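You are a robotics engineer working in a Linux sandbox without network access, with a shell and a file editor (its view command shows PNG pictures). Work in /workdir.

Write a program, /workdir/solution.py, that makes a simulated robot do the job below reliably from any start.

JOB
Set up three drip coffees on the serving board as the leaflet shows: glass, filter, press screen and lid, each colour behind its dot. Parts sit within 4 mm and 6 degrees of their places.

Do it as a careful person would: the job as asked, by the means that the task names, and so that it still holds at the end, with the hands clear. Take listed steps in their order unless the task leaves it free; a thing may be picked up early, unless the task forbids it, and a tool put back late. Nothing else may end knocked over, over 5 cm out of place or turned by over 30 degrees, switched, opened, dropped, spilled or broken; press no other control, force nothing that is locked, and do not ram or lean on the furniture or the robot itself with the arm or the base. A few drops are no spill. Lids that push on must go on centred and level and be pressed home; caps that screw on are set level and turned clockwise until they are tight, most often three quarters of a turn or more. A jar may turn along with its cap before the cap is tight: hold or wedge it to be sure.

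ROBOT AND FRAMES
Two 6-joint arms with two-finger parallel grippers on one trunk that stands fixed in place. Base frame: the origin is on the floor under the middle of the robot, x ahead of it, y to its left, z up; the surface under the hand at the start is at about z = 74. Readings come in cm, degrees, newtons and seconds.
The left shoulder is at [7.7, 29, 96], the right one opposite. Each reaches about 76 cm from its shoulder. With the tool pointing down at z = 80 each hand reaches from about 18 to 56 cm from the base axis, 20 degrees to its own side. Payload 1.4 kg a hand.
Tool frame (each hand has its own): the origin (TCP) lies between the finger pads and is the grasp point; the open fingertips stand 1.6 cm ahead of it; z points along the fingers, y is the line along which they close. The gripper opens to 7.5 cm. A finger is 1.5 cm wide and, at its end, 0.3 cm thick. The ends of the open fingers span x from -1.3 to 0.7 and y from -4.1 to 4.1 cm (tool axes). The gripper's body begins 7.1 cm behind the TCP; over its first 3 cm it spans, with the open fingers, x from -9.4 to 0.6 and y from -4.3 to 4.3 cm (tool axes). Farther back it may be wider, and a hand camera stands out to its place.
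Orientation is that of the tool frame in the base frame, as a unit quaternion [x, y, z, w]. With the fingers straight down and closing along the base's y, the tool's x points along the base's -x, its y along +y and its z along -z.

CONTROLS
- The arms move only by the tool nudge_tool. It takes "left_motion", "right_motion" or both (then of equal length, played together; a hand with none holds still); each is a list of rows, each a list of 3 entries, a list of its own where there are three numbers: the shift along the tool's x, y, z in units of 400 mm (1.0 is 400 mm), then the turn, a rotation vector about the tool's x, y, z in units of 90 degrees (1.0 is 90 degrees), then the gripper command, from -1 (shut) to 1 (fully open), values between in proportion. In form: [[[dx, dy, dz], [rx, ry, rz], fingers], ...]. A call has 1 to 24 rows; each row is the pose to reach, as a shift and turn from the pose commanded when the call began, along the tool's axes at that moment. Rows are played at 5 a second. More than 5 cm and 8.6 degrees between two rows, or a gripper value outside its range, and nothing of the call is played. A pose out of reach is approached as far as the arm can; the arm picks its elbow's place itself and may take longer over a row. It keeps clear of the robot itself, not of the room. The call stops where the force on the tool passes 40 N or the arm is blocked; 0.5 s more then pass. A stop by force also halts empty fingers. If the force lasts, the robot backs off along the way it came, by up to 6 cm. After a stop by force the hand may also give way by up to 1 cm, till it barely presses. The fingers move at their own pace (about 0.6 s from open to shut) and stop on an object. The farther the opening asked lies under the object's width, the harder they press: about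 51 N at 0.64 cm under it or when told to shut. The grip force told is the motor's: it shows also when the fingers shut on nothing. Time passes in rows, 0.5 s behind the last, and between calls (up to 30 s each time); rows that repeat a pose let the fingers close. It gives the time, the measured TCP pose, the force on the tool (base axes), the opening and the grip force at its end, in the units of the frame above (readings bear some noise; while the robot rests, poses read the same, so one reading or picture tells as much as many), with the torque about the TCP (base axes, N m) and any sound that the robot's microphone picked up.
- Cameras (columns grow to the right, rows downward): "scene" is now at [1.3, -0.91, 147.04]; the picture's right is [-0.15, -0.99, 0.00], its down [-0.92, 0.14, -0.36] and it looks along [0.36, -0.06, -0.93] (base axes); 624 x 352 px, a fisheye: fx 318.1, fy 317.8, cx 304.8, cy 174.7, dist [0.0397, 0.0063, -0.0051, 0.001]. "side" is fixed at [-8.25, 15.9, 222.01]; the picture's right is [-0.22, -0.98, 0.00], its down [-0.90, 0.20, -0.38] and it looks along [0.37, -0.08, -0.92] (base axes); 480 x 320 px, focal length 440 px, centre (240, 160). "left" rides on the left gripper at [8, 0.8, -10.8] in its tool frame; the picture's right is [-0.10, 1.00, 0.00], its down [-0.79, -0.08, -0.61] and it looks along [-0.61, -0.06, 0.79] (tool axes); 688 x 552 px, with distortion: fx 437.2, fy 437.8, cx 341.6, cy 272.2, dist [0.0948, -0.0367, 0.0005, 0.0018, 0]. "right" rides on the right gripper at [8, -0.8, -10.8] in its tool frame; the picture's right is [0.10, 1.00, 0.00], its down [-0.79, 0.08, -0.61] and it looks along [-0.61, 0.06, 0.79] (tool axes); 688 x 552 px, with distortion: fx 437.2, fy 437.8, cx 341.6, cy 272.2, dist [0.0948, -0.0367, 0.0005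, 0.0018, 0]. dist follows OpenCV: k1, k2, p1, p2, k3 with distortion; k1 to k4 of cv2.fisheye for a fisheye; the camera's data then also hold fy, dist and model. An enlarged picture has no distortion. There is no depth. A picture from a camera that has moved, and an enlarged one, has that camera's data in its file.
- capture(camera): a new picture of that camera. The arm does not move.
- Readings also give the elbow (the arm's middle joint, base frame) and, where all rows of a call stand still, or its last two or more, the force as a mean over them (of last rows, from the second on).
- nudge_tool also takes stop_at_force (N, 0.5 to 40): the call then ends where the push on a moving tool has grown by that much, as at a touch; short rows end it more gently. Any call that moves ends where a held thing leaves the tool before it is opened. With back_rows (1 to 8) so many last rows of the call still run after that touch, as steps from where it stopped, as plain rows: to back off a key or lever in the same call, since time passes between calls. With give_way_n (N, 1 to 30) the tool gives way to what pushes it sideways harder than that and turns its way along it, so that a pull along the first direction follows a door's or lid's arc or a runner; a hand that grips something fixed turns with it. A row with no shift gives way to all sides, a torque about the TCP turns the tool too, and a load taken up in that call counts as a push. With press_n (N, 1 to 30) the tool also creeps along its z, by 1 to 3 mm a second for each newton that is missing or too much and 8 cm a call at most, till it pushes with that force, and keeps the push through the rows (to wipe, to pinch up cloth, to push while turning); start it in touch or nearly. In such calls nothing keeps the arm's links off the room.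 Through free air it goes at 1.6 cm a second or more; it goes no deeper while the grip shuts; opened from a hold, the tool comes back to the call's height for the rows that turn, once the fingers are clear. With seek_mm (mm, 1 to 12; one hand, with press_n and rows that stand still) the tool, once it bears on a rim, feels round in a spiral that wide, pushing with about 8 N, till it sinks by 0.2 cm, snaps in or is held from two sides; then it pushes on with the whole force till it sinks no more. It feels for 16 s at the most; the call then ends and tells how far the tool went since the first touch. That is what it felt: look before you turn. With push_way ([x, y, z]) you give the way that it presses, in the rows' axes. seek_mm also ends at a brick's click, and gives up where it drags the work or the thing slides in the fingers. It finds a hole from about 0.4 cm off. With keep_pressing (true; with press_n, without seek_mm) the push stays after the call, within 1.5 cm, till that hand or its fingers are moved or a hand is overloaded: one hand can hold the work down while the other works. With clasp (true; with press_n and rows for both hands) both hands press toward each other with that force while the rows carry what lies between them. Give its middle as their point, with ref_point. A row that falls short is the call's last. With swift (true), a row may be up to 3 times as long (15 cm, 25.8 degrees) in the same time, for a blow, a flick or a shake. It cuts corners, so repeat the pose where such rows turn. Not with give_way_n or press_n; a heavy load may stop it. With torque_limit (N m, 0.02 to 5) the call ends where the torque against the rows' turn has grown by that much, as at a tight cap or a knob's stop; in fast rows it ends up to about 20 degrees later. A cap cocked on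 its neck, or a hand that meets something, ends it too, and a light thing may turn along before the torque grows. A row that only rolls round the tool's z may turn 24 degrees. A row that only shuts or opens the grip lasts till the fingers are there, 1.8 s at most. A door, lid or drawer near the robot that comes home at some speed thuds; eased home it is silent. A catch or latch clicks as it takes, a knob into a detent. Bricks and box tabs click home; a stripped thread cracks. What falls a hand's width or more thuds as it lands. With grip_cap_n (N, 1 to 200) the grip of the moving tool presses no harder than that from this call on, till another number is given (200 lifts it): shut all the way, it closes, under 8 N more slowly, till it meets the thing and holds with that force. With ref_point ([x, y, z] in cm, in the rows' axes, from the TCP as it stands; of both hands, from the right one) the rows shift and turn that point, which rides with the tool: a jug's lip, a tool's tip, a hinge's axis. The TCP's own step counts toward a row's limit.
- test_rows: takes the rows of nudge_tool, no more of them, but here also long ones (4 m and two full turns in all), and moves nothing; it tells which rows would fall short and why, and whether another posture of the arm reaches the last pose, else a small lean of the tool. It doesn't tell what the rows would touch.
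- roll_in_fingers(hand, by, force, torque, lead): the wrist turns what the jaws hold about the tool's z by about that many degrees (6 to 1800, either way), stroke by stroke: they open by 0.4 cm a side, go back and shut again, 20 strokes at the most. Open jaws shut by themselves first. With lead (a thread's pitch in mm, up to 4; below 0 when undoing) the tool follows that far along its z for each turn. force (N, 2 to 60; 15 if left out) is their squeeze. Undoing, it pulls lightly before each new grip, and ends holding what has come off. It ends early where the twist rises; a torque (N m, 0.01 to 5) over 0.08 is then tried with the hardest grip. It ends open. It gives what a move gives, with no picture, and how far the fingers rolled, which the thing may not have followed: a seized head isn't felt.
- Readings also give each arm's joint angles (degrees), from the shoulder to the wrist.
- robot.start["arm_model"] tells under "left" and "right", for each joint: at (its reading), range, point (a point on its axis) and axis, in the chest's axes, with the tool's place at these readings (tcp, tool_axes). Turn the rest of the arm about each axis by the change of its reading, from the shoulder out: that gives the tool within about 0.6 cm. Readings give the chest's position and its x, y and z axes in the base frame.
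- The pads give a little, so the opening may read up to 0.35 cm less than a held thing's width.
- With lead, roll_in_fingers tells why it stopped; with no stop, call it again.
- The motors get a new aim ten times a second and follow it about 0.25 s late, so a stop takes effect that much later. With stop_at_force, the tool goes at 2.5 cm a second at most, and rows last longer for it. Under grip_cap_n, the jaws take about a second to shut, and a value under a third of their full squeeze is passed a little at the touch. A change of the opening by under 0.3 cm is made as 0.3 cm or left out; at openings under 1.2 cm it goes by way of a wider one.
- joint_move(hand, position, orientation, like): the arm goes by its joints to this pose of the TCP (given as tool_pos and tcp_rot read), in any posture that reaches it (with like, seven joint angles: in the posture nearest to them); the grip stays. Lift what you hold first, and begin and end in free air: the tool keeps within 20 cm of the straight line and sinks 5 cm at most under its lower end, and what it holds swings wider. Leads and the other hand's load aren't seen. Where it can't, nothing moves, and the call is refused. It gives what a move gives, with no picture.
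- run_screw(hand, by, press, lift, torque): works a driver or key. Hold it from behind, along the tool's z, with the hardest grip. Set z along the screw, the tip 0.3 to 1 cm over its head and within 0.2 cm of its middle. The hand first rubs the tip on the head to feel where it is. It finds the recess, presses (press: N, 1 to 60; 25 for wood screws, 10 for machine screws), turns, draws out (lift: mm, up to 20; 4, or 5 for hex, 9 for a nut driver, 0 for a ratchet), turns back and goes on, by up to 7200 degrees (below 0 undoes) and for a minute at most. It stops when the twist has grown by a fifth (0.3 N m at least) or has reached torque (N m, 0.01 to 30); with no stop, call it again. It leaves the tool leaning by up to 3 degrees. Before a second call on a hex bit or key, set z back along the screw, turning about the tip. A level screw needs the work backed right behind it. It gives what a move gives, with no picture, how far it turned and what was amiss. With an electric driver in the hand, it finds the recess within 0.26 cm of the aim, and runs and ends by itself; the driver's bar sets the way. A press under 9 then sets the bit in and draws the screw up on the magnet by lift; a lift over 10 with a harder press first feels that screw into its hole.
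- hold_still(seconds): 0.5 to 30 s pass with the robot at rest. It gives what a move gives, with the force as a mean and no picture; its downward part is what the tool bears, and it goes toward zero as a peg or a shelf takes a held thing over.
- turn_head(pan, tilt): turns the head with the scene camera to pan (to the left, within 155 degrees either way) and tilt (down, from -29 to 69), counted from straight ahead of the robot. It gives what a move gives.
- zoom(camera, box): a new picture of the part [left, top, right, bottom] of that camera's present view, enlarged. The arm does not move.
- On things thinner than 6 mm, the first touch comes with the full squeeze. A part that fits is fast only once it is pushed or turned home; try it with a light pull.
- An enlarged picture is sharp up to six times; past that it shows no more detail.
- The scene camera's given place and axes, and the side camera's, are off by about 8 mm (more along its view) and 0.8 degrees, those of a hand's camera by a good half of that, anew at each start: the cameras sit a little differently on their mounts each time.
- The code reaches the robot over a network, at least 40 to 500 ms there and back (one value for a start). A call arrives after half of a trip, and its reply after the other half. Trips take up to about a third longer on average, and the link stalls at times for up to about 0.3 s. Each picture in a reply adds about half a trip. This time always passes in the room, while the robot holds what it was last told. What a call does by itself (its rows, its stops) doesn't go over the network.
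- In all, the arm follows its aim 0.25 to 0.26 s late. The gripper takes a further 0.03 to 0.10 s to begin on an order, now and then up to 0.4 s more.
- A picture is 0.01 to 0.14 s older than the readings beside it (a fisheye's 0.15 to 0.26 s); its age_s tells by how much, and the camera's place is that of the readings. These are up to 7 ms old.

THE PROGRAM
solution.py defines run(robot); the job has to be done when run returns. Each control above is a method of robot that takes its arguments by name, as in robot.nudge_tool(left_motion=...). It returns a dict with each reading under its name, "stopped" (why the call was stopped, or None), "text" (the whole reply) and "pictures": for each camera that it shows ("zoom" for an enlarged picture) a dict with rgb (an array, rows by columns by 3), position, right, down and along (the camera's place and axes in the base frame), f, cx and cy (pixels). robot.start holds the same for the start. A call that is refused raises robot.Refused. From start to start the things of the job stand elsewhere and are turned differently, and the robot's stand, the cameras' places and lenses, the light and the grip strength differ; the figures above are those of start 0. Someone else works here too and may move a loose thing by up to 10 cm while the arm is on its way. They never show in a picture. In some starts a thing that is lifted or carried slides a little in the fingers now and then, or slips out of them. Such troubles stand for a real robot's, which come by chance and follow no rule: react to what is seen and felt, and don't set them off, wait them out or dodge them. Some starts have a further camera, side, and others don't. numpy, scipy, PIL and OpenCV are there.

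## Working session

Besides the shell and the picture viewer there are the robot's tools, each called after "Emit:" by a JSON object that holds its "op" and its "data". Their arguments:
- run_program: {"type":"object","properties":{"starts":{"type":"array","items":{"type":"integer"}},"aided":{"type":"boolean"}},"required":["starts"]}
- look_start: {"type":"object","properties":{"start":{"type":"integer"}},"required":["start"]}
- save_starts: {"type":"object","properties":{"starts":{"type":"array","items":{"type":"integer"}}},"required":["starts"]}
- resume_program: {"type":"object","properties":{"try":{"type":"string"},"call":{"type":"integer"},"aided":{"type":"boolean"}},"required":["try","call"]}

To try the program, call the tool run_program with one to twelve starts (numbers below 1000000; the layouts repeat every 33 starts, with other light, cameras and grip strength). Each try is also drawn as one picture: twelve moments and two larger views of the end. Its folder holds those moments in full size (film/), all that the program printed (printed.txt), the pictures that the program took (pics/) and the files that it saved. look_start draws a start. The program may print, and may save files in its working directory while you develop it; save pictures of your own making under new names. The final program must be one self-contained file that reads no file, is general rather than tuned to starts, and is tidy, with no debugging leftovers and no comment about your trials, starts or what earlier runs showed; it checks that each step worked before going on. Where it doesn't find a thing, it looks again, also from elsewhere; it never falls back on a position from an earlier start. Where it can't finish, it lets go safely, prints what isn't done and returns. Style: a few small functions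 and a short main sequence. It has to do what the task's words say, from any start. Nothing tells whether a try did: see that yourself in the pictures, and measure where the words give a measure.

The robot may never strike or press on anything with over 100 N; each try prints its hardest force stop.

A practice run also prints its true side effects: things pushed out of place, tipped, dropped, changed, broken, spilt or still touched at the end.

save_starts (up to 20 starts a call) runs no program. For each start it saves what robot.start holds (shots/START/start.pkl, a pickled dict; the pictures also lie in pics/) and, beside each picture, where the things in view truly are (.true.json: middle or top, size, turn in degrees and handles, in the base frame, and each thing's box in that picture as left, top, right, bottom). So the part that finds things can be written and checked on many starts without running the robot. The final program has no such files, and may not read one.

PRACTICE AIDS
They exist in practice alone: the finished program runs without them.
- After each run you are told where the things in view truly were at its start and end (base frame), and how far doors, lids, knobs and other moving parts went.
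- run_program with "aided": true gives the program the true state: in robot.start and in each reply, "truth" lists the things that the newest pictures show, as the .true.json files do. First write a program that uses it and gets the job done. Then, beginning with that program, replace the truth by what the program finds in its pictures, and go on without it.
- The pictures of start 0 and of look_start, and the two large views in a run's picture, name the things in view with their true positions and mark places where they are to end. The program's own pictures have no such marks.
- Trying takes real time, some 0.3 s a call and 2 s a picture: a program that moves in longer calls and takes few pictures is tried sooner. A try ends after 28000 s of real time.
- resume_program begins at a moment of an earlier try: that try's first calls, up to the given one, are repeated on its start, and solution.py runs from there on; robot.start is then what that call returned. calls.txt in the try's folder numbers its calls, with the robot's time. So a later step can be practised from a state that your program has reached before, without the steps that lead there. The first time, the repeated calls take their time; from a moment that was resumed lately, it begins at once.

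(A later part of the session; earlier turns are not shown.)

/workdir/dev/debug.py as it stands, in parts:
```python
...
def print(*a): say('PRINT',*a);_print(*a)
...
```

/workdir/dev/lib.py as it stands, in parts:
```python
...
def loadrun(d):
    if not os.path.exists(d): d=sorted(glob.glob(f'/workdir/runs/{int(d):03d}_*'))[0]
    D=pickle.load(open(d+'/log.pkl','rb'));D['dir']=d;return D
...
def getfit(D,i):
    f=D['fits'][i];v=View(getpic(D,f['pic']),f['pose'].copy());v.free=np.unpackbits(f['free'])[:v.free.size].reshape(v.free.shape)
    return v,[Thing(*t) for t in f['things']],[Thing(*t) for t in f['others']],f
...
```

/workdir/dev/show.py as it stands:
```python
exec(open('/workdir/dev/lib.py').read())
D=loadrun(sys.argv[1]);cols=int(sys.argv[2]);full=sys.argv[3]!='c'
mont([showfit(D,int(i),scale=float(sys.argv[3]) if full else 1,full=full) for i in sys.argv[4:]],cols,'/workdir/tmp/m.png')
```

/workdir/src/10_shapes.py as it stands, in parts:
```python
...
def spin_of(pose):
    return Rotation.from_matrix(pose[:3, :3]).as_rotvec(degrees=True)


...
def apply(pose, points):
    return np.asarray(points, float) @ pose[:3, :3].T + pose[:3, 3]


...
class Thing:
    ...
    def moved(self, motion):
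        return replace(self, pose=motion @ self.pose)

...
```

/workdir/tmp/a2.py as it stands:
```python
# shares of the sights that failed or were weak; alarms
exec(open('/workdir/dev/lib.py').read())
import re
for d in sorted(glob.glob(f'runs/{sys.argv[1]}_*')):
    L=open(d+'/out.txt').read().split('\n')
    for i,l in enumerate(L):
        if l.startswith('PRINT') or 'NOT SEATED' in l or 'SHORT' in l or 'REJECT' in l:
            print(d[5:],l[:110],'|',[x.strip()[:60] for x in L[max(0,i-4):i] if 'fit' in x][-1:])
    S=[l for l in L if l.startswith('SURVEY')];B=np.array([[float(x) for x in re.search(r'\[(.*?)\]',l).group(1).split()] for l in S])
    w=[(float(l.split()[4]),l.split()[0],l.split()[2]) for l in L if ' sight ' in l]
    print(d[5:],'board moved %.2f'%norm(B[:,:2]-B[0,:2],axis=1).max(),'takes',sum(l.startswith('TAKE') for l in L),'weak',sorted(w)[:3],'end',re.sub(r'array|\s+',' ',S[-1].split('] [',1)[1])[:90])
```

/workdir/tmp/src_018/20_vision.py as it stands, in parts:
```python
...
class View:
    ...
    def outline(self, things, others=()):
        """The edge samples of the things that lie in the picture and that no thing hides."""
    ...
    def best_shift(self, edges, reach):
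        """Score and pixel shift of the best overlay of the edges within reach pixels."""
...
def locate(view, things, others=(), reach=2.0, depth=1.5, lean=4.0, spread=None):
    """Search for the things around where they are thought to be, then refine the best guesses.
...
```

Emit:
{"op": "run_program", "data": {"starts": [0,1,2,3,4,5,6,7,8,9], "aided": true}}

```text
start 0: the program ran to its end; ended at 553 s after 338 calls; force stops 0; side effects: none; picture: runs/019_start0/film.png
truly, at the start (base frame, cm): coffee glass middle [36.7, 24.5, 77.8], turned -119.0 degrees; coffee filter middle [35.4, 45.9, 76.9], turned -73.0 degrees; press screen middle [36.7, -19.1, 75.6], turned -100.0 degrees; filter lid middle [35.6, -41.8, 75.4], turned -109.0 degrees; coffee glass middle [51.3, 23.3, 77.8], turned -103.0 degrees; coffee filter middle [48.8, 34.5, 76.9], turned 29.0 degrees; press screen middle [52.2, -19.3, 75.6], turned -115.0 degrees; filter lid middle [47.3, -28.7, 75.4], turned -28.0 degrees; coffee glass middle [38.0, 35.3, 77.8], turned -88.0 degrees; coffee filter middle [62.2, 49.6, 76.9], turned -113.0 degrees; press screen middle [37.4, -29.6, 75.6], turned -26.0 degrees; filter lid middle [47.8, -46.4, 75.4], turned -99.0 degrees; serving board middle [48.7, 2.0, 75.1], turned -90.0 degrees
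truly, at the end (base frame, cm): coffee glass middle [49.7, -8.6, 79.0], turned -149.0 degrees; coffee filter middle [49.6, 12.5, 85.0], turned -122.0 degrees; press screen middle [49.8, 12.5, 86.1], turned -65.0 degrees; filter lid middle [49.7, 12.4, 88.7], turned -46.0 degrees; coffee glass middle [49.8, 12.5, 79.0], turned -116.0 degrees; coffee filter middle [49.7, 2.0, 85.0], turned -8.0 degrees; press screen middle [49.7, -8.4, 86.1], turned -102.0 degrees; filter lid middle [49.6, 2.1, 88.7], turned -46.0 degrees; coffee glass middle [49.7, 2.0, 79.0], turned -129.0 degrees; coffee filter middle [49.7, -8.5, 85.0], turned -173.0 degrees; press screen middle [49.7, 1.9, 86.1], turned 14.0 degrees; filter lid middle [49.7, -8.4, 88.7], turned -51.0 degrees
Looking again: dropped on purpose.
Looking again: dropped on purpose.
Looking again: dropped on purpose.
Looking again: dropped on purpose.
calls 338 pics 113 cpu 82

start 1: the program ran to its end; ended at 615 s after 325 calls; force stops 0; side effects: none; picture: runs/019_start1/film.png
truly, at the start (base frame, cm): coffee glass middle [34.2, 16.7, 77.8], turned -77.0 degrees; coffee filter middle [31.5, 44.2, 76.9], turned -75.0 degrees; press screen middle [33.7, -7.5, 75.6], turned -137.0 degrees; filter lid middle [36.1, -37.3, 75.4], turned -92.0 degrees; coffee glass middle [49.6, 24.1, 77.8], turned -122.0 degrees; coffee filter middle [61.6, 35.5, 76.9], turned -80.0 degrees; press screen middle [44.0, -18.1, 75.6], turned -77.0 degrees; filter lid middle [47.2, -30.5, 75.4], turned -78.0 degrees; coffee glass middle [39.3, 30.6, 77.8], turned -90.0 degrees; coffee filter middle [47.5, 46.7, 76.9], turned -100.0 degrees; press screen middle [35.5, -29.1, 75.6], turned -79.0 degrees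; filter lid middle [48.2, -40.2, 75.4], turned 30.0 degrees; serving board middle [48.7, 2.0, 75.1], turned -90.0 degrees; leaflet middle [74.0, -0.5, 87.3], turned -77.0 degrees
truly, at the end (base frame, cm): coffee glass middle [49.8, -8.4, 79.0], turned -107.0 degrees; coffee filter middle [49.7, 12.6, 85.0], turned -125.0 degrees; press screen middle [49.7, 12.6, 86.1], turned -105.0 degrees; filter lid middle [49.6, 12.6, 88.7], turned -41.0 degrees; coffee glass middle [49.7, 12.4, 79.0], turned -136.0 degrees; coffee filter middle [49.7, 1.9, 85.0], turned -119.0 degrees; press screen middle [49.6, -8.6, 86.1], turned -79.0 degrees; filter lid middle [49.6, 1.9, 88.7], turned -41.0 degrees; coffee glass middle [49.7, 2.0, 79.0], turned -120.0 degrees; coffee filter middle [49.7, -8.5, 85.0], turned -174.0 degrees; press screen middle [49.6, 2.1, 86.1], turned -50.0 degrees; filter lid middle [49.7, -8.4, 88.7], turned 70.0 degrees
Looking again: dropped on purpose.
Looking again: dropped on purpose.
Looking again: dropped on purpose.
calls 325 pics 109 cpu 80

start 2: the program ran to its end; ended at 678 s after 339 calls; force stops 0; side effects: none; picture: runs/019_start2/film.png
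truly, at the start (base frame, cm): coffee glass middle [44.0, 24.8, 77.8], turned -98.0 degrees; coffee filter middle [44.9, 45.7, 76.9], turned -93.0 degrees; press screen middle [35.6, -18.2, 75.6], turned -126.0 degrees; filter lid middle [43.7, -39.1, 75.4], turned -70.0 degrees; coffee glass middle [60.6, 22.6, 77.8], turned -115.0 degrees; coffee filter middle [55.4, 36.1, 76.9], turned -91.0 degrees; press screen middle [65.7, -18.1, 75.6], turned -116.0 degrees; filter lid middle [44.8, -22.6, 75.4], turned -102.0 degrees; coffee glass middle [33.7, 33.1, 77.8], turned -74.0 degrees; coffee filter middle [66.6, 42.1, 76.9], turned -102.0 degrees; press screen middle [32.1, -29.9, 75.6], turned -77.0 degrees; filter lid middle [67.3, -36.2, 75.4], turned -100.0 degrees
truly, at the end (base frame, cm): coffee glass middle [49.8, 2.0, 79.0], turned -123.0 degrees; coffee filter middle [49.6, 12.5, 85.0], turned -137.0 degrees; press screen middle [49.7, 12.4, 86.1], turned -97.0 degrees; filter lid middle [49.5, 12.4, 88.7], turned -12.0 degrees; coffee glass middle [49.7, 12.4, 79.0], turned -128.0 degrees; coffee filter middle [49.7, 2.0, 85.0], turned -131.0 degrees; press screen middle [49.6, -8.5, 86.1], turned -101.0 degrees; filter lid middle [49.7, 1.9, 88.7], turned -77.0 degrees; coffee glass middle [49.7, -8.5, 79.0], turned -123.0 degrees; coffee filter middle [49.5, -8.5, 85.0], turned -143.0 degrees; press screen middle [49.6, 1.9, 86.1], turned -46.0 degrees; filter lid middle [49.5, -8.4, 88.7], turned -73.0 degrees
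Looking again: dropped on purpose.
Looking again: dropped on purpose.
Looking again: dropped on purpose.
Looking again: dropped on purpose.
calls 339 pics 112 cpu 87

start 3: the program ran to its end; ended at 531 s after 301 calls; force stops 0; side effects: none; picture: runs/019_start3/film.png
truly, at the start (base frame, cm): coffee glass middle [35.2, 15.9, 77.8], turned -51.0 degrees; coffee filter middle [42.2, 44.5, 76.9], turned -83.0 degrees; press screen middle [33.1, -19.7, 75.6], turned -71.0 degrees; filter lid middle [43.1, -34.3, 75.4], turned -115.0 degrees; coffee glass middle [53.1, 23.6, 77.8], turned -90.0 degrees; coffee filter middle [55.3, 34.4, 76.9], turned -36.0 degrees; press screen middle [60.6, -22.2, 75.6], turned -109.0 degrees; filter lid middle [54.2, -33.2, 75.4], turned -100.0 degrees; coffee glass middle [40.4, 34.3, 77.8], turned 21.0 degrees; coffee filter middle [55.4, 47.2, 76.9], turned -68.0 degrees; press screen middle [46.5, -26.1, 75.6], turned -78.0 degrees; filter lid middle [50.0, -45.1, 75.4], turned -129.0 degrees; serving board middle [48.7, 2.0, 75.1], turned -90.0 degrees; leaflet middle [78.0, 14.7, 87.3], turned -108.0 degrees
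truly, at the end (base frame, cm): coffee glass middle [49.7, -8.5, 79.0], turned -86.0 degrees; coffee filter middle [49.7, 12.4, 85.0], turned -128.0 degrees; press screen middle [49.7, 12.4, 86.1], turned -33.0 degrees; filter lid middle [43.1, -34.3, 75.4], turned -115.0 degrees; coffee glass middle [49.7, 12.6, 79.0], turned -104.0 degrees; coffee filter middle [49.6, 2.2, 85.0], turned -74.0 degrees; press screen middle [53.1, -16.1, 76.5], turned -101.0 degrees; filter lid middle [54.2, -33.2, 75.4], turned -100.0 degrees; coffee glass middle [49.7, 2.2, 79.0], turned -20.0 degrees; coffee filter middle [49.6, -8.5, 85.0], turned -153.0 degrees; press screen middle [49.8, 2.2, 86.1], turned -44.0 degrees; filter lid middle [50.0, -45.1, 75.4], turned -129.0 degrees
Looking again: dropped on purpose.
Looking again: dropped on purpose.
Looking again: dropped on purpose.
Looking again: the screen is not where it was.
Looking again: the screen is not where it was.
Looking again: the screen is not where it was.
Looking again: the screen is not where it was.
Looking again: the screen is not where it was.
Not done: red lid, yellow lid, screen, blue lid
calls 301 pics 106 cpu 100

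start 4: the program ran to its end; ended at 431 s after 237 calls; force stops 0; side effects: none; picture: runs/019_start4/film.png
truly, at the start (base frame, cm): coffee glass middle [31.4, 21.2, 77.8], turned -108.0 degrees; coffee filter middle [45.6, 45.0, 76.9], turned -98.0 degrees; press screen middle [32.8, -20.9, 75.6], turned -94.0 degrees; filter lid middle [45.3, -28.3, 75.4], turned -69.0 degrees; coffee glass middle [47.8, 22.9, 77.8], turned -73.0 degrees; coffee filter middle [53.6, 33.9, 76.9], turned -98.0 degrees; press screen middle [61.1, -16.8, 75.6], turned 112.0 degrees; filter lid middle [67.8, -28.5, 75.4], turned -80.0 degrees; coffee glass middle [38.8, 32.0, 77.8], turned -72.0 degrees; coffee filter middle [65.7, 44.8, 76.9], turned -80.0 degrees; press screen middle [36.9, -29.9, 75.6], turned -72.0 degrees; filter lid middle [45.1, -38.3, 75.4], turned -86.0 degrees; serving board middle [48.7, 2.0, 75.1], turned -90.0 degrees
truly, at the end (base frame, cm): coffee glass middle [49.7, -8.5, 79.0], turned -146.0 degrees; coffee filter middle [49.7, 12.4, 85.0], turned -142.0 degrees; press screen middle [49.8, 12.4, 86.1], turned -54.0 degrees; filter lid middle [45.3, -28.3, 75.4], turned -69.0 degrees; coffee glass middle [49.8, 12.5, 79.0], turned -85.0 degrees; coffee filter middle [49.7, 2.0, 85.0], turned -136.0 degrees; press screen middle [57.0, -13.2, 75.6], turned 116.0 degrees; filter lid middle [67.8, -28.5, 75.4], turned -80.0 degrees; coffee glass middle [49.7, 1.8, 79.0], turned -109.0 degrees; coffee filter middle [49.6, -8.5, 85.0], turned -136.0 degrees; press screen middle [37.6, -27.8, 75.6], turned -70.0 degrees; filter lid middle [45.1, -38.3, 75.4], turned -86.0 degrees
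Looking again: dropped on purpose.
Looking again: the screen is not where it was.
Looking again: the screen is not where it was.
Looking again: the screen is not where it was.
Looking again: dropped on purpose.
Looking again: the screen is not where it was.
Looking again: the screen is not where it was.
Not done: red lid, screen, yellow lid, screen, blue lid
calls 237 pics 88 cpu 87

start 5: the program ran to its end; ended at 814 s after 492 calls; force stops 0; side effects: none; picture: runs/019_start5/film.png
truly, at the start (base frame, cm): coffee glass middle [40.2, 15.8, 77.8], turned -125.0 degrees; coffee filter middle [38.9, 50.8, 76.9], turned -64.0 degrees; press screen middle [49.0, -13.7, 75.6], turned 84.0 degrees; filter lid middle [51.3, -40.5, 75.4], turned -99.0 degrees; coffee glass middle [65.0, 28.8, 77.8], turned -84.0 degrees; coffee filter middle [55.0, 41.4, 76.9], turned -101.0 degrees; press screen middle [65.1, -17.6, 75.6], turned -91.0 degrees; filter lid middle [67.8, -27.8, 75.4], turned -93.0 degrees; coffee glass middle [53.6, 31.1, 77.8], turned -100.0 degrees; coffee filter middle [72.6, 48.5, 76.9], turned -27.0 degrees; press screen middle [40.3, -24.0, 75.6], turned -89.0 degrees; filter lid middle [50.8, -28.6, 75.4], turned 10.0 degrees
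truly, at the end (base frame, cm): coffee glass middle [54.7, -3.5, 79.0], turned -151.0 degrees; coffee filter middle [54.5, 17.6, 85.0], turned -111.0 degrees; press screen middle [54.7, 7.2, 86.1], turned 90.0 degrees; filter lid middle [54.4, 17.6, 88.7], turned -4.0 degrees; coffee glass middle [54.5, 17.5, 79.0], turned -97.0 degrees; coffee filter middle [54.7, 7.1, 85.0], turned -140.0 degrees; press screen middle [54.7, -3.4, 86.1], turned -147.0 degrees; filter lid middle [54.7, 7.1, 88.7], turned -65.0 degrees; coffee glass middle [54.7, 7.1, 79.0], turned -126.0 degrees; coffee filter middle [54.7, -3.4, 85.0], turned -47.0 degrees; press screen middle [54.6, 17.6, 86.1], turned -46.0 degrees; filter lid middle [54.7, -3.5, 88.7], turned 37.0 degrees
Looking again: the glass is not where it was.
Looking again: the glass is not where it was.
Looking again: the glass is not where it was.
Looking again: the glass is not where it was.
Looking again: dropped on purpose.
Looking again: dropped on purpose.
Looking again: dropped on purpose.
Looking again: dropped on purpose.
calls 492 pics 158 cpu 125

start 6: the program ran to its end; ended at 537 s after 304 calls; force stops 0; side effects: none; picture: runs/019_start6/film.png
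truly, at the start (base frame, cm): coffee glass middle [36.2, 12.2, 77.8], turned -109.0 degrees; coffee filter middle [39.4, 35.6, 76.9], turned -99.0 degrees; press screen middle [36.6, -11.5, 75.6], turned -119.0 degrees; filter lid middle [34.5, -46.2, 75.4], turned -122.0 degrees; coffee glass middle [50.4, 18.5, 77.8], turned 142.0 degrees; coffee filter middle [58.6, 30.3, 76.9], turned -22.0 degrees; press screen middle [62.2, -29.3, 75.6], turned -75.0 degrees; filter lid middle [45.3, -37.8, 75.4], turned -100.0 degrees; coffee glass middle [34.0, 22.1, 77.8], turned -56.0 degrees; coffee filter middle [53.4, 44.5, 76.9], turned -121.0 degrees; press screen middle [44.4, -23.8, 75.6], turned -126.0 degrees; filter lid middle [53.7, -48.8, 75.4], turned -127.0 degrees; serving board middle [48.7, -3.0, 75.1], turned -90.0 degrees
truly, at the end (base frame, cm): coffee glass middle [49.8, -13.5, 79.0], turned -146.0 degrees; coffee filter middle [49.8, 7.4, 85.0], turned -137.0 degrees; press screen middle [49.7, 7.3, 86.1], turned -93.0 degrees; filter lid middle [49.7, 7.3, 88.7], turned -48.0 degrees; coffee glass middle [49.8, 7.5, 79.0], turned 130.0 degrees; coffee filter middle [49.7, -3.1, 85.0], turned -61.0 degrees; press screen middle [49.8, -3.0, 86.1], turned -44.0 degrees; filter lid middle [49.7, -3.0, 88.7], turned -61.0 degrees; coffee glass middle [49.6, -3.2, 79.0], turned -82.0 degrees; coffee filter middle [49.7, -13.6, 85.0], turned -171.0 degrees; press screen middle [49.6, -13.5, 86.1], turned -114.0 degrees; filter lid middle [49.6, -13.4, 88.7], turned -84.0 degrees
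Looking again: dropped on purpose.
Looking again: dropped on purpose.
calls 304 pics 100 cpu 71

start 7: the program ran to its end; ended at 634 s after 378 calls; force stops 0; side effects: none; picture: runs/019_start7/film.png
truly, at the start (base frame, cm): coffee glass middle [40.0, 25.2, 77.8], turned -179.0 degrees; coffee filter middle [46.2, 33.9, 76.9], turned -86.0 degrees; press screen middle [38.9, -19.0, 75.6], turned 177.0 degrees; filter lid middle [32.1, -32.5, 75.4], turned -78.0 degrees; coffee glass middle [53.7, 23.6, 77.8], turned -93.0 degrees; coffee filter middle [64.9, 34.2, 76.9], turned -83.0 degrees; press screen middle [61.2, -21.3, 75.6], turned -123.0 degrees; filter lid middle [51.4, -29.9, 75.4], turned -92.0 degrees; coffee glass middle [34.6, 37.4, 77.8], turned 79.0 degrees; coffee filter middle [59.6, 48.8, 76.9], turned -113.0 degrees; press screen middle [53.5, -18.5, 75.6], turned -88.0 degrees; filter lid middle [49.0, -42.1, 75.4], turned -150.0 degrees; serving board middle [48.7, 2.0, 75.1], turned -90.0 degrees
truly, at the end (base frame, cm): coffee glass middle [49.7, 1.9, 79.0], turned 157.0 degrees; coffee filter middle [49.6, 12.5, 85.0], turned -114.0 degrees; press screen middle [49.7, 12.4, 86.1], turned -150.0 degrees; filter lid middle [49.7, 12.5, 88.7], turned -31.0 degrees; coffee glass middle [49.6, 12.4, 79.0], turned -107.0 degrees; coffee filter middle [49.7, 1.9, 85.0], turned -134.0 degrees; press screen middle [49.6, 2.0, 86.1], turned -96.0 degrees; filter lid middle [49.6, 1.9, 88.7], turned -52.0 degrees; coffee glass middle [49.6, -8.3, 79.0], turned 21.0 degrees; coffee filter middle [49.6, -8.5, 85.0], turned -174.0 degrees; press screen middle [49.6, -8.5, 86.1], turned -75.0 degrees;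 filter lid middle [49.7, -8.5, 88.7], turned -107.0 degrees
Looking again: dropped on purpose.
Looking again: dropped on purpose.
Looking again: dropped on purpose.
Looking again: dropped on purpose.
calls 378 pics 117 cpu 83

start 8: the program ran to its end; ended at 608 s after 295 calls; force stops 0; side effects: none; picture: runs/019_start8/film.png
truly, at the start (base frame, cm): coffee glass middle [32.9, 16.0, 77.8], turned -114.0 degrees; coffee filter middle [42.5, 37.8, 76.9], turned -53.0 degrees; press screen middle [37.3, -20.7, 75.6], turned -67.0 degrees; filter lid middle [46.6, -37.7, 75.4], turned -91.0 degrees; coffee glass middle [53.8, 23.9, 77.8], turned -63.0 degrees; coffee filter middle [54.5, 34.3, 76.9], turned 179.0 degrees; press screen middle [53.8, -20.7, 75.6], turned 53.0 degrees; filter lid middle [55.3, -30.1, 75.4], turned -89.0 degrees; coffee glass middle [39.7, 25.8, 77.8], turned -111.0 degrees; coffee filter middle [70.7, 37.7, 76.9], turned -28.0 degrees; press screen middle [40.5, -28.8, 75.6], turned -57.0 degrees; filter lid middle [52.4, -46.1, 75.4], turned -119.0 degrees; serving board middle [48.7, 2.0, 75.1], turned -90.0 degrees
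truly, at the end (base frame, cm): coffee glass middle [49.7, -8.4, 79.0], turned -152.0 degrees; coffee filter middle [49.7, 12.4, 85.0], turned -88.0 degrees; press screen middle [49.6, 12.5, 86.1], turned -31.0 degrees; filter lid middle [46.6, -37.7, 75.4], turned -91.0 degrees; coffee glass middle [49.8, 12.4, 79.0], turned -77.0 degrees; coffee filter middle [49.8, 2.0, 85.0], turned 141.0 degrees; press screen middle [51.2, -15.8, 76.6], turned 54.0 degrees; filter lid middle [55.3, -30.1, 75.4], turned -89.0 degrees; coffee glass middle [49.7, 1.9, 79.0], turned -141.0 degrees; coffee filter middle [49.8, -8.6, 85.0], turned -40.0 degrees; press screen middle [49.8, 2.1, 86.1], turned -23.0 degrees; filter lid middle [52.4, -46.1, 75.4], turned -119.0 degrees
Looking again: the glass is not where it was.
Looking again: dropped on purpose.
Looking again: dropped on purpose.
Looking again: no screen is found within reach.
Looking again: no screen is found within reach.
Looking again: no screen is found within reach.
Looking again: no screen is found within reach.
Looking again: no screen is found within reach.
Not done: red lid, yellow lid, screen, blue lid
calls 295 pics 103 cpu 106

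start 9: the program ran to its end; ended at 648 s after 347 calls; force stops 0; side effects: none; picture: runs/019_start9/film.png
truly, at the start (base frame, cm): coffee glass middle [35.2, 14.5, 77.8], turned -115.0 degrees; coffee filter middle [39.7, 34.6, 76.9], turned -91.0 degrees; press screen middle [47.1, -32.3, 75.6], turned -92.0 degrees; filter lid middle [35.7, -47.7, 75.4], turned -103.0 degrees; coffee glass middle [62.0, 13.3, 77.8], turned -94.0 degrees; coffee filter middle [46.3, 22.2, 76.9], turned -91.0 degrees; press screen middle [54.6, -29.8, 75.6], turned -71.0 degrees; filter lid middle [43.9, -41.8, 75.4], turned -87.0 degrees; coffee glass middle [52.5, 13.2, 77.8], turned -101.0 degrees; coffee filter middle [51.1, 40.6, 76.9], turned -116.0 degrees; press screen middle [34.7, -36.5, 75.6], turned -56.0 degrees; filter lid middle [48.7, -56.5, 75.4], turned 48.0 degrees; serving board middle [48.7, -8.0, 75.1], turned -90.0 degrees
truly, at the end (base frame, cm): coffee glass middle [49.7, -18.4, 79.0], turned -153.0 degrees; coffee filter middle [49.7, 2.3, 85.0], turned -132.0 degrees; press screen middle [47.2, -25.7, 76.6], turned -79.0 degrees; filter lid middle [35.7, -47.7, 75.4], turned -103.0 degrees; coffee glass middle [49.7, -8.1, 79.0], turned -117.0 degrees; coffee filter middle [49.6, -8.2, 85.0], turned -121.0 degrees; press screen middle [49.7, -8.2, 86.1], turned -46.0 degrees; filter lid middle [43.9, -41.8, 75.4], turned -87.0 degrees; coffee glass middle [49.8, 2.3, 79.0], turned -113.0 degrees; coffee filter middle [49.6, -18.3, 85.0], turned 152.0 degrees; press screen middle [49.8, 2.4, 86.1], turned -9.0 degrees; filter lid middle [48.7, -56.5, 75.4], turned 48.0 degrees
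Looking again: dropped on purpose.
Looking again: dropped on purpose.
Looking again: dropped on purpose.
Looking again: dropped on purpose.
Looking again: no screen is found within reach.
Looking again: no screen is found within reach.
Looking again: no screen is found within reach.
Looking again: no screen is found within reach.
Looking again: no screen is found within reach.
Looking again: no screen is found within reach.
Looking again: no screen is found within reach.
Not done: red lid, yellow lid, screen, blue lid
calls 347 pics 131 cpu 136
```

```bash
cd /workdir; python3 tmp/a2.py 019 | grep -E "start[3458] " | cut -c1-220; grep -E "TAKE|SURVEY|PRINT" runs/019_start5/out.txt | head -20 | cut -c1-200
```

```text
019_start3 PRINT DROP screen 3 [ 45.91 -18.91  92.8 ] | []
019_start3 PRINT Looking again: dropped on purpose. | []
019_start3 PRINT DROP screen 3 [ 55.01 -19.07  90.57] | []
019_start3 PRINT Looking again: dropped on purpose. | []
019_start3 PRINT DROP screen 5 [ 50.4  -14.32  94.69] | []
019_start3 PRINT Looking again: dropped on purpose. | []
019_start3 PRINT Looking again: the screen is not where it was. | ['fit268 sight screen share 0.30 m 0.28 [-0.12  0.23  0.34] [ ']
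019_start3 PRINT Looking again: the screen is not where it was. | ['fit299 sight screen share 0.30 m 0.26 [-0.31  0.03 -0.81] [ ']
019_start3 PRINT Looking again: the screen is not where it was. | ['fit330 sight screen share 0.34 m 0.29 [-0.32 -1.65  0.83] [ ']
019_start3 PRINT Looking again: the screen is not where it was. | ['fit361 sight screen share 0.29 m 0.28 [-0.05  0.17  0.48] [0']
019_start3 PRINT Looking again: the screen is not where it was. | ['fit393 sight screen share 0.28 m 0.27 [-0.17 -0.15 -0.45] [-']
019_start3 PRINT Not done: red lid, yellow lid, screen, blue lid | ['fit393 sight screen share 0.28 m 0.27 [-0.17 -0.15 -0.45] [-']
019_start3 board moved 0.27 takes 16 weak [(0.28, 'fit393', 'screen'), (0.29, 'fit361', 'screen'), (0.3, 'fit268', 'screen')] end 3, 3, 2] [ ([ 0.11, -0.09]),  ([0.16, 0.2 ]),  ([-0.03, 0. ])] missing [('screen', '')] of
019_start4 PRINT DROP screen 2 [ 37.98 -22.92  85.57] | []
019_start4 PRINT Looking again: dropped on purpose. | []
019_start4         err [-0.57  0.36 -0.05] [ 0.1 -1.2  0.2] REJECTED | ['fit193 sight screen share 0.39 m 0.38 [ 2.13 -0.64  3.02] [ ']
019_start4 PRINT Looking again: the screen is not where it was. | ['fit193 sight screen share 0.39 m 0.38 [ 2.13 -0.64  3.02] [ ']
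019_start4         err [-0.57  0.36 -0.05] [ 0.1 -1.2  0.2] REJECTED | ['fit222 sight screen share 0.42 m 0.40 [ 2.08 -0.47  3.03] [ ']
019_start4 PRINT Looking again: the screen is not where it was. | ['fit222 sight screen share 0.42 m 0.40 [ 2.08 -0.47  3.03] [ ']
019_start4         err [-0.37  0.28 -0.07] [ 0.4 -0.6  0.2] REJECTED | ['fit252 sight screen share 0.39 m 0.37 [ 2.32 -0.62  2.58] [-']
019_start4 PRINT Looking again: the screen is not where it was. | ['fit252 sight screen share 0.39 m 0.37 [ 2.32 -0.62  2.58] [-']
019_start4 PRINT DROP screen 5 [ 54.61 -10.37  94.4 ] | []
019_start4 PRINT Looking again: dropped on purpose. | []
019_start4         err [-0.55  0.6  -0.03] [ 0.4 -0.7  0.2] REJECTED | ['fit313 sight screen share 0.41 m 0.39 [ 2.14 -0.66  2.75] [ ']
019_start4 PRINT Looking again: the screen is not where it was. | ['fit313 sight screen share 0.41 m 0.39 [ 2.14 -0.66  2.75] [ ']
019_start4         err [-0.55  0.6  -0.03] [ 0.4 -0.7  0.2] REJECTED | ['fit343 sight screen share 0.42 m 0.40 [ 1.59 -0.41  3.29] [-']
019_start4 PRINT Looking again: the screen is not where it was. | ['fit343 sight screen share 0.42 m 0.40 [ 1.59 -0.41  3.29] [-']
019_start4 PRINT Not done: red lid, screen, yellow lid, screen, blue lid | ['fit343 sight screen share 0.42 m 0.40 [ 1.59 -0.41  3.29] [-']
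019_start4 board moved 0.16 takes 14 weak [(0.39, 'fit193', 'screen'), (0.39, 'fit252', 'screen'), (0.41, 'fit313', 'screen')] end 3, 2, 2] [ ([ 0.22, -0.11]),  ([ 0.09, -0.01]),  ([0.02, 0.02])] missing [('screen', '')]
019_start5 PRINT Looking again: the glass is not where it was. | ['fit114 sight glass share 0.00 m 0.00 [0. 0. 0.] [0. 0. 0.]']
019_start5 PRINT Looking again: the glass is not where it was. | ['fit147 sight glass share 0.00 m 0.00 [0. 0. 0.] [0. 0. 0.]']
019_start5 PRINT Looking again: the glass is not where it was. | ['fit180 sight glass share 0.00 m 0.00 [0. 0. 0.] [0. 0. 0.]']
019_start5 PRINT Looking again: the glass is not where it was. | ['fit214 sight glass share 0.00 m 0.00 [0. 0. 0.] [0. 0. 0.]']
019_start5 PRINT DROP screen 2 [ 58.47 -16.96  86.57] | []
019_start5 PRINT Looking again: dropped on purpose. | []
019_start5 PRINT DROP screen 6 [54.63 -9.03 94.87] | []
019_start5 PRINT Looking again: dropped on purpose. | []
019_start5 PRINT DROP lid 6 [ 57.56 -18.88  87.69] | []
019_start5 PRINT Looking again: dropped on purpose. | []
019_start5 PRINT DROP lid 4 [ 56.47 -12.8   92.94] | []
019_start5 PRINT Looking again: dropped on purpose. | []
019_start5 board moved 0.08 takes 21 weak [(0.0, 'fit114', 'glass'), (0.0, 'fit147', 'glass'), (0.0, 'fit180', 'glass')] end 4, 4, 4] [ ([-0.27, 0.11]),  ([0. , 0.07]),  ([0.03, 0.05])] missing [] off-table []
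019_start8 PRINT Looking again: the glass is not where it was. | ['fit30 sight glass share 0.11 m 0.11 [ 0.18  0.44 -0.23] [-0.']
019_start8 PRINT DROP screen 3 [ 50.84 -16.43  93.12] | []
019_start8 PRINT Looking again: dropped on purpose. | []
019_start8 PRINT DROP screen 5 [ 49.51 -13.28  94.82] | []
019_start8 PRINT Looking again: dropped on purpose. | []
019_start8 PRINT Looking again: no screen is found within reach. | ['fit262 sight glass share 0.59 m 0.59 [ 0.14 -0.1  -0.05] [-0']
019_start8 PRINT Looking again: no screen is found within reach. | ['fit293 sight glass share 0.63 m 0.63 [-0.01  0.01  0.03] [-0']
019_start8 PRINT Looking again: no screen is found within reach. | ['fit324 sight glass share 0.62 m 0.62 [-0.01 -0.04 -0.02] [-0']
019_start8 PRINT Looking again: no screen is found within reach. | ['fit355 sight glass share 0.63 m 0.63 [-0.02  0.01 -0.01] [ 0']
019_start8 PRINT Looking again: no screen is found within reach. | ['fit386 sight glass share 0.63 m 0.63 [-0.01 -0.01  0.04] [-0']
019_start8 PRINT Not done: red lid, yellow lid, screen, blue lid | ['fit386 sight glass share 0.63 m 0.63 [-0.01 -0.01  0.04] [-0']
019_start8 board moved 0.15 takes 11 weak [(0.11, 'fit30', 'glass'), (0.43, 'fit89', 'board'), (0.49, 'fit190', 'screen')] end 3, 3, 2] [ ([-0.08, -0.04]),  ([0.19, 0.16]),  ([ 0.16, -0.08])] missing [('screen', '')] 
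SURVEY [53.6   7.35 74.  ] [0, 0, 0] [] missing [] off-table []
TAKE right glass  [40.08 16.12 73.99] tilt 27 head 54
TAKE left glass  [53.5  31.41 74.  ] tilt 27 head 2
TAKE left glass  [64.93 29.12 74.  ] tilt 30 head -1
SURVEY [53.61  7.36 73.99] [1, 1, 1] [array([-0.14, -0.03]), array([-0.01,  0.14]), array([ 0.02, -0.  ])] missing [] off-table []
TAKE left filter yellow [54.93 41.8  74.  ] tilt 27 head 14
TAKE left filter red [38.88 51.22 74.  ] tilt 27 head 33
TAKE left filter blue [72.57 48.92 74.  ] tilt 54 head 16
PRINT Looking again: the glass is not where it was.
SURVEY [53.61  7.36 73.99] [2, 2, 1] [array([0.03, 0.09]), array([0.1 , 0.03]), array([0.03, 0.  ])] missing [] off-table []
TAKE left filter blue [72.41 49.05 74.  ] tilt 54 head 16
PRINT Looking again: the glass is not where it was.
SURVEY [53.53  7.35 74.  ] [2, 2, 1] [array([0.03, 0.08]), array([0.09, 0.03]), array([0.02, 0.01])] missing [] off-table []
TAKE left filter blue [72.34 49.11 74.  ] tilt 54 head 16
PRINT Looking again: the glass is not where it was.
SURVEY [53.53  7.35 74.  ] [2, 2, 1] [array([0.03, 0.08]), array([0.09, 0.03]), array([0.02, 0.01])] missing [] off-table []
TAKE left filter blue [72.2  49.03 74.  ] tilt 54 head 16
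PRINT Looking again: the glass is not where it was.
SURVEY [53.67  7.35 74.  ] [2, 2, 1] [array([0.02, 0.08]), array([0.1 , 0.02]), array([0.02, 0.  ])] missing [] off-table []
TAKE left filter blue [72.34 49.11 74.  ] tilt 51 head 16
```

```bash
cd /workdir; awk '/TAKE left filter blue/{n++} n==1' runs/019_start5/out.txt | grep -v seen_at | cut -c1-150 | head -40; python3 dev/show.py runs/019_start5 3 0.7 112 114 147;  cp tmp/m.png tmp/m1.png; python3 dev/show.py runs/019_start4 3 0.7 193 313; cp tmp/m.png tmp/m2.png; python3 dev/show.py runs/019_start3 3 0.7 268 330 393
```

```text
TAKE left filter blue [72.57 48.92 74.  ] tilt 54 head 16
125 t192 l rows 19 [69.   47.49 84.69] F [5.7 1.  0.3] gap 7.49 0.0   
      fit111 sight filter share 0.82 m 0.82 [0.17 0.45 0.18] [ 0.8 -1.4  0. ]
        err [ 0.06  0.11 -0.32] [ 0.9  1.4 -0.7] 
127 t194 l rows 8 [71.82 48.47 78.95] F [-9.7 -3.8  1.4] gap 7.49 0.0   
      fit112 sight filter share 0.66 m 0.65 [-0.02  0.02 -0.01] [-0.1  0.7  0. ]
        err [ 0.03  0.08 -0.32] [ 1.   0.6 -0.7] 
129 t196 l rows 4 [71.66 48.66 77.58] F [-12.4  -2.8   2.5] gap 7.49 0.1   
130 t199 l rows 5 [71.77 48.65 77.67] F [8.4 2.6 0. ] gap 5.47 17.1   
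131 t200 l rows 3 [71.62 48.59 80.25] F [ 4.7  1.  -2.4] gap 5.47 17.0   
PUT [54.6  -3.14 82.09] head -10
132 t206 l rows 24 [52.49  1.73 94.82] F [-6.5  5.8 -2.2] gap 5.47 16.8   
133 t207 l rows 3 [51.99 -3.03 94.14] F [ 0.7 -0.4  1.7] gap 5.47 17.5   
      fit113 watch_hold filter share 0.62 m 0.62 [-0.16  0.03 -0.09] [-0.3 -0.1  0.2]
      fit114 sight glass share 0.00 m 0.00 [0. 0. 0.] [0. 0. 0.]
PRINT Looking again: the glass is not where it was.
135 t208 l rows 4 [51.94 -3.02 98.04] F [-4.5  3.9 -2.4] gap 5.47 17.7   
136 t214 l rows 24 [65.15 46.78 81.65] F [0.9 0.1 3.1] gap 5.47 17.3   
137 t215 l rows 4 [71.84 48.59 81.5 ] F [-4.4 -1.  -0.8] gap 5.47 17.2   
      fit115 watch_hold filter share 0.61 m 0.61 [-0.   -0.01  0.01] [ 0.  -0.   0.1]
139 t218 l rows 7 [71.73 48.65 77.71] F [-6.2 -1.3  1.3] gap 5.47 16.9   
140 t220 l rows 5 [71.7  48.64 77.7 ] F [ 0.  -0.3  0.2] gap 7.49 0.0   
141 t221 l rows 4 [71.75 48.65 82.13] F [-10.5  -3.4  -0.6] gap 7.49 0.0   
142 t227 l rows 24 [28.74 47.06 95.92] F [ 1.  -0.1 -2.6] gap 7.49 0.1   
143 t228 l rows 4 [21.85 47.65 98.45] F [-0.2 -1.4 -2.3] gap 7.49 0.1   
      fit116 find_board board share 0.17 m 0.16 [-0.67  0.14 -0.  ] [ 0.  -0.  -0.9]
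      fit117 find_board board share 0.82 m 0.82 [ 0.4  -0.09 -0.01] [-0. -0. -0.]
      fit118 find_board board share 0.81 m 0.81 [ 0.36  0.26 -0.01] [-0. -0. -0.]
      fit119 find_board board share 0.19 m 0.19 [-1.5  -0.13  0.01] [-0.  -0.   0.3]
SURVEY [53.61  7.36 73.99] [2, 2, 1] [array([0.03, 0.09]), array([0.1 , 0.03]), array([0.03, 0.  ])] missing [] off-table []
```

View /workdir/tmp/m1.png

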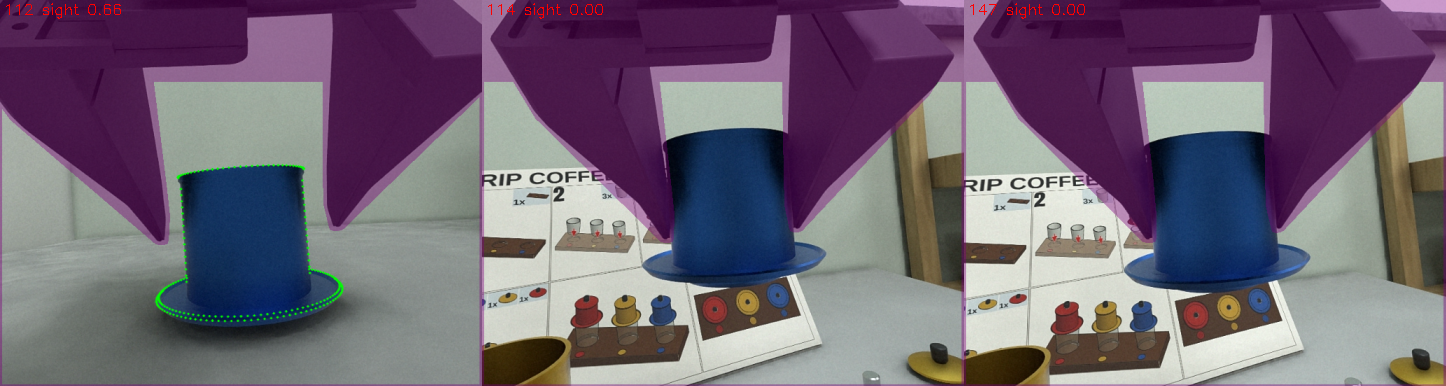

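View /workdir/tmp/m2.png

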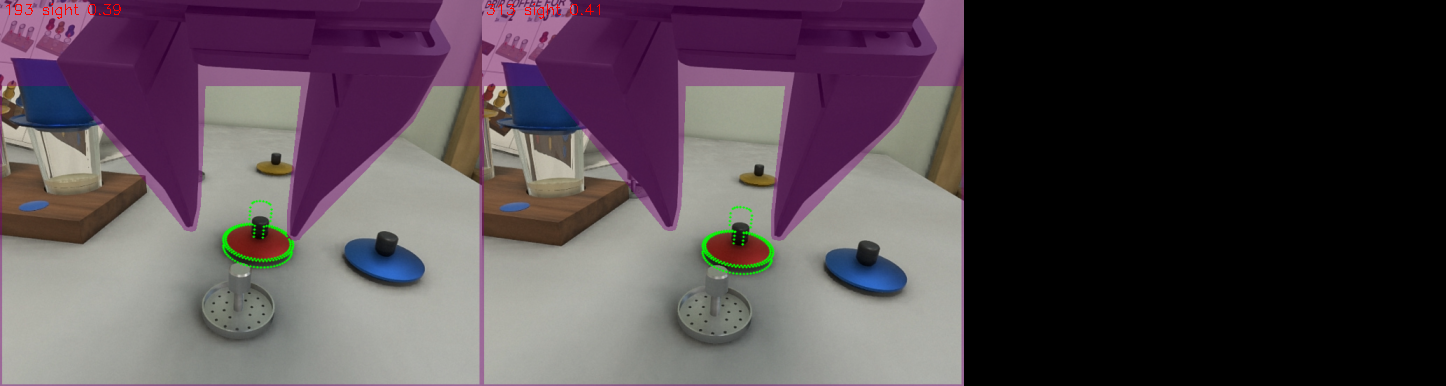

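View /workdir/tmp/m.png

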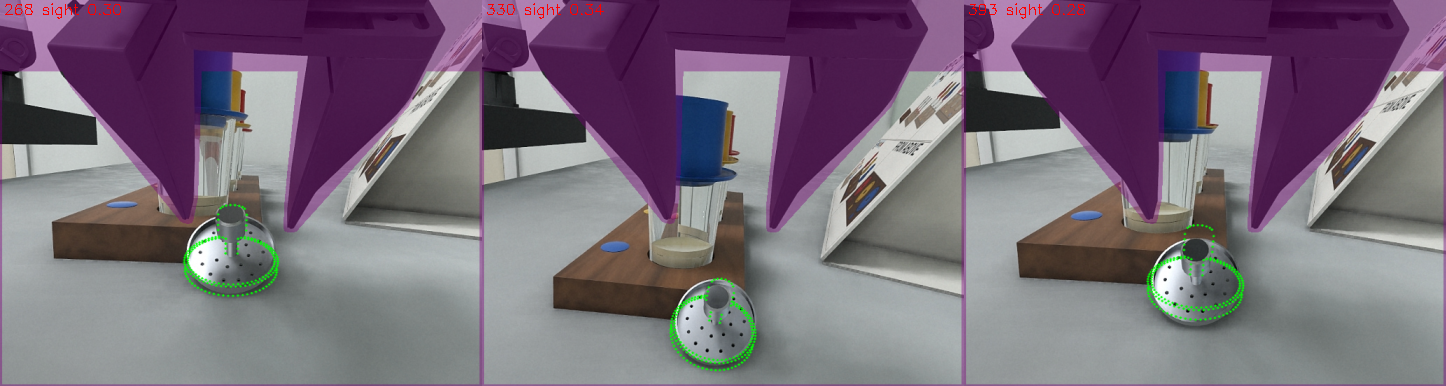

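```bash
cd /workdir; awk '/DROP/{n++} n>=1' runs/019_start4/out.txt | grep -v -E "seen_at|find_board|err" | cut -c1-200 | head -50
```

```text
PRINT DROP screen 2 [ 37.98 -22.92  85.57]
PRINT Looking again: dropped on purpose.
173 t294 r rows 17 [ 22.76 -48.37  97.94] F [-1.2  1.1 -2. ] gap 3.8 0.1   
SURVEY [48.05  2.27 74.  ] [3, 2, 2] [array([ 0.22, -0.13]), array([ 0.09, -0.01]), array([0.03, 0.01])] missing [] off-table []
TAKE right screen  [ 37.26 -27.5   74.  ] tilt 30 head 5
178 t303 r rows 13 [ 34.2  -28.16  82.91] F [ 0.7 -0.3  3.8] gap 4.49 0.0   
      fit193 sight screen share 0.39 m 0.38 [ 2.13 -0.64  3.02] [ 0.8 -0.6  0. ]
PRINT Looking again: the screen is not where it was.
180 t308 r rows 16 [ 22.63 -48.25  98.15] F [-1.4  1.8 -1.8] gap 4.49 0.1   
SURVEY [48.16  2.16 74.02] [3, 2, 2] [array([ 0.22, -0.13]), array([ 0.09, -0.02]), array([0.02, 0.01])] missing [] off-table []
TAKE right screen  [ 37.3  -27.67  74.  ] tilt 30 head 4
187 t318 r rows 13 [ 34.12 -28.43  82.9 ] F [-3.4 -1.7  1. ] gap 4.49 0.1   
      fit222 sight screen share 0.42 m 0.40 [ 2.08 -0.47  3.03] [ 0.6 -0.8 -0. ]
PRINT Looking again: the screen is not where it was.
189 t323 r rows 16 [ 22.46 -48.24  97.98] F [-1.4  1.7 -1.5] gap 4.49 0.0   
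SURVEY [48.16  2.16 74.02] [3, 2, 2] [array([ 0.23, -0.12]), array([ 0.09, -0.02]), array([0.02, 0.01])] missing [] off-table []
193 t334 r rows 21 [ 52.71 -17.31  95.91] F [8.3 3.6 1.8] gap 7.5 0.2   
      fit251 sight glass share 0.68 m 0.67 [-0.   -0.04 -0.19] [-0.3 -0.7  0.1]
TAKE right screen  [ 37.31 -27.66  74.  ] tilt 33 head 4
196 t339 r rows 13 [ 33.97 -28.28  82.88] F [ 1.9 -0.2 -0.3] gap 4.39 0.1   
      fit252 sight screen share 0.39 m 0.37 [ 2.32 -0.62  2.58] [-1.  -1.2  0. ]
PRINT Looking again: the screen is not where it was.
198 t343 r rows 16 [ 22.29 -48.19  97.73] F [-0.7  0.9  0.1] gap 4.39 0.2   
SURVEY [48.02  2.43 73.98] [3, 2, 2] [array([ 0.23, -0.15]), array([ 0.09, -0.01]), array([0.02, 0.02])] missing [] off-table []
204 t356 l rows 21 [52.62 20.89 96.29] F [-8.9  3.1 -3.3] gap 7.5 0.0   
      fit281 sight glass share 0.57 m 0.57 [ 0.35  0.14 -0.02] [ 0.6 -0.7 -0.3]
206 t362 l rows 21 [22.96 47.5  98.36] F [-2.3 -4.5 -2.8] gap 7.5 0.0   
TAKE right screen  [ 60.69 -16.21  74.  ] tilt 30 head 14
208 t367 r rows 21 [ 57.5  -17.69  82.55] F [-8.1 -2.5  0.2] gap 4.39 0.1   
      fit282 sight screen share 0.54 m 0.54 [ 0.13 -0.15 -0.23] [0.1 0.2 0. ]
210 t370 r rows 6 [ 60.52 -16.74  78.61] F [ 7.   2.2 -1. ] gap 4.39 0.0   
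      fit283 sight screen share 0.55 m 0.55 [0.04 0.   0.08] [-0.  -0.1 -0. ]
212 t372 r rows 3 [ 60.67 -16.82  77.46] F [0.4 0.4 2.5] gap 4.39 0.1   
213 t375 r rows 5 [ 60.59 -16.74  77.38] F [ 1.1 -0.3  0.4] gap 1.29 16.2   
214 t377 r rows 4 [ 60.55 -16.81  81.64] F [ 5.6  1.3 -1.3] gap 1.29 20.6   
215 t379 r rows 7 [ 54.98 -10.65  94.47] F [6.4 2.9 1.4] gap 3.77 0.1   
PRINT DROP screen 5 [ 54.61 -10.37  94.4 ]
PRINT Looking again: dropped on purpose.
216 t384 r rows 22 [ 22.16 -48.17  98.45] F [ 2.2 -3.3  2.6] gap 3.77 0.0   
SURVEY [48.02  2.43 73.98] [3, 2, 2] [array([ 0.22, -0.15]), array([ 0.08, -0.01]), array([0.02, 0.02])] missing [('screen', '')] off-table []
220 t395 r rows 21 [ 52.31 -16.89  96.24] F [-4.7 -3.  -1.6] gap 7.47 0.0   
      fit312 sight glass share 0.65 m 0.65 [ 0.18 -0.31 -0.03] [ 0.   0.1 -0.1]
TAKE right screen  [ 37.24 -27.35  74.  ] tilt 33 head 5
223 t400 r rows 13 [ 34.25 -28.44  82.69] F [ 2.7  0.5 -1.5] gap 4.67 0.0   
      fit313 sight screen share 0.41 m 0.39 [ 2.14 -0.66  2.75] [ 1.1 -0.4 -0. ]
PRINT Looking again: the screen is not where it was.
225 t404 r rows 16 [ 22.2  -48.55  97.95] F [-2.8  2.1 -3.6] gap 4.67 0.0   
SURVEY [48.05  2.27 74.  ] [3, 2, 2] [array([ 0.22, -0.11]), array([ 0.09, -0.01]), array([0.02, 0.02])] missing [('screen', '')] off-table []
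231 t416 l rows 20 [53.05 20.56 96.69] F [-5.   2.  -1.5] gap 7.5 0.1   
      fit342 sight glass share 0.56 m 0.56 [-0.05  0.13  0.02] [ 0. -0.  0.]
```

```bash
cd /workdir; cat > tmp/a3.py <<'E'
exec(open('/workdir/dev/lib.py').read())
D=loadrun('runs/019_start4')
for i in (193,222,252,313,343):
    v,T,O,f=getfit(D,i)
    for r in (0.8,1.5,2.5,3.5):
        m=locate(v,T,O,r,2.0,6.0);e=v.outline([t.moved(m.motion) for t in T],O)
        print(i,r,'%.2f'%m.share,apply(m.motion,T[0].place)-T[0].place,spin_of(m.motion).round(1),'coarse %.2f'%v.best_shift(e,2)[0])
E
python3 tmp/a3.py
```

```text
193 0.8 0.62 [-0.21  0.1  -0.31] [-0.4 -0.   0. ] coarse 0.68
193 1.5 0.62 [-0.21  0.1  -0.31] [-0.4 -0.   0. ] coarse 0.68
193 2.5 0.62 [-0.21  0.1  -0.31] [-0.4 -0.   0. ] coarse 0.68
193 3.5 0.40 [ 2.15 -0.64  3.01] [ 0.8 -0.6 -0. ] coarse 0.72
222 0.8 0.60 [-0.27  0.31 -0.31] [-0.5 -0.  -0. ] coarse 0.68
222 1.5 0.60 [-0.27  0.31 -0.31] [-0.5 -0.  -0. ] coarse 0.68
222 2.5 0.60 [-0.26  0.31 -0.31] [-0.5 -0.  -0. ] coarse 0.68
222 3.5 0.41 [ 2.08 -0.47  3.03] [ 0.6 -0.8 -0. ] coarse 0.73
252 0.8 0.60 [-0.14  0.17 -0.37] [-0.2  0.6 -0. ] coarse 0.67
252 1.5 0.60 [-0.14  0.17 -0.37] [-0.2  0.6 -0. ] coarse 0.67
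252 2.5 0.60 [-0.14  0.17 -0.37] [-0.2  0.6 -0. ] coarse 0.67
252 3.5 0.38 [ 2.1  -0.6   2.76] [ 1. -0. -0.] coarse 0.71
313 0.8 0.60 [-0.22  0.18 -0.32] [-0.1  0.5  0. ] coarse 0.68
313 1.5 0.60 [-0.22  0.18 -0.32] [-0.1  0.5  0. ] coarse 0.68
313 2.5 0.60 [-0.22  0.18 -0.32] [-0.1  0.5  0. ] coarse 0.68
313 3.5 0.41 [ 2.13 -0.67  2.76] [ 1.1 -0.4  0. ] coarse 0.71
343 0.8 0.62 [-0.23  0.46 -0.33] [-0.2  0.6  0. ] coarse 0.68
343 1.5 0.62 [-0.23  0.46 -0.33] [-0.2  0.6  0. ] coarse 0.68
343 2.5 0.62 [-0.23  0.46 -0.33] [-0.2  0.6 -0. ] coarse 0.68
343 3.5 0.42 [ 1.61 -0.4   3.28] [-0.1  0.6 -0. ] coarse 0.70
```

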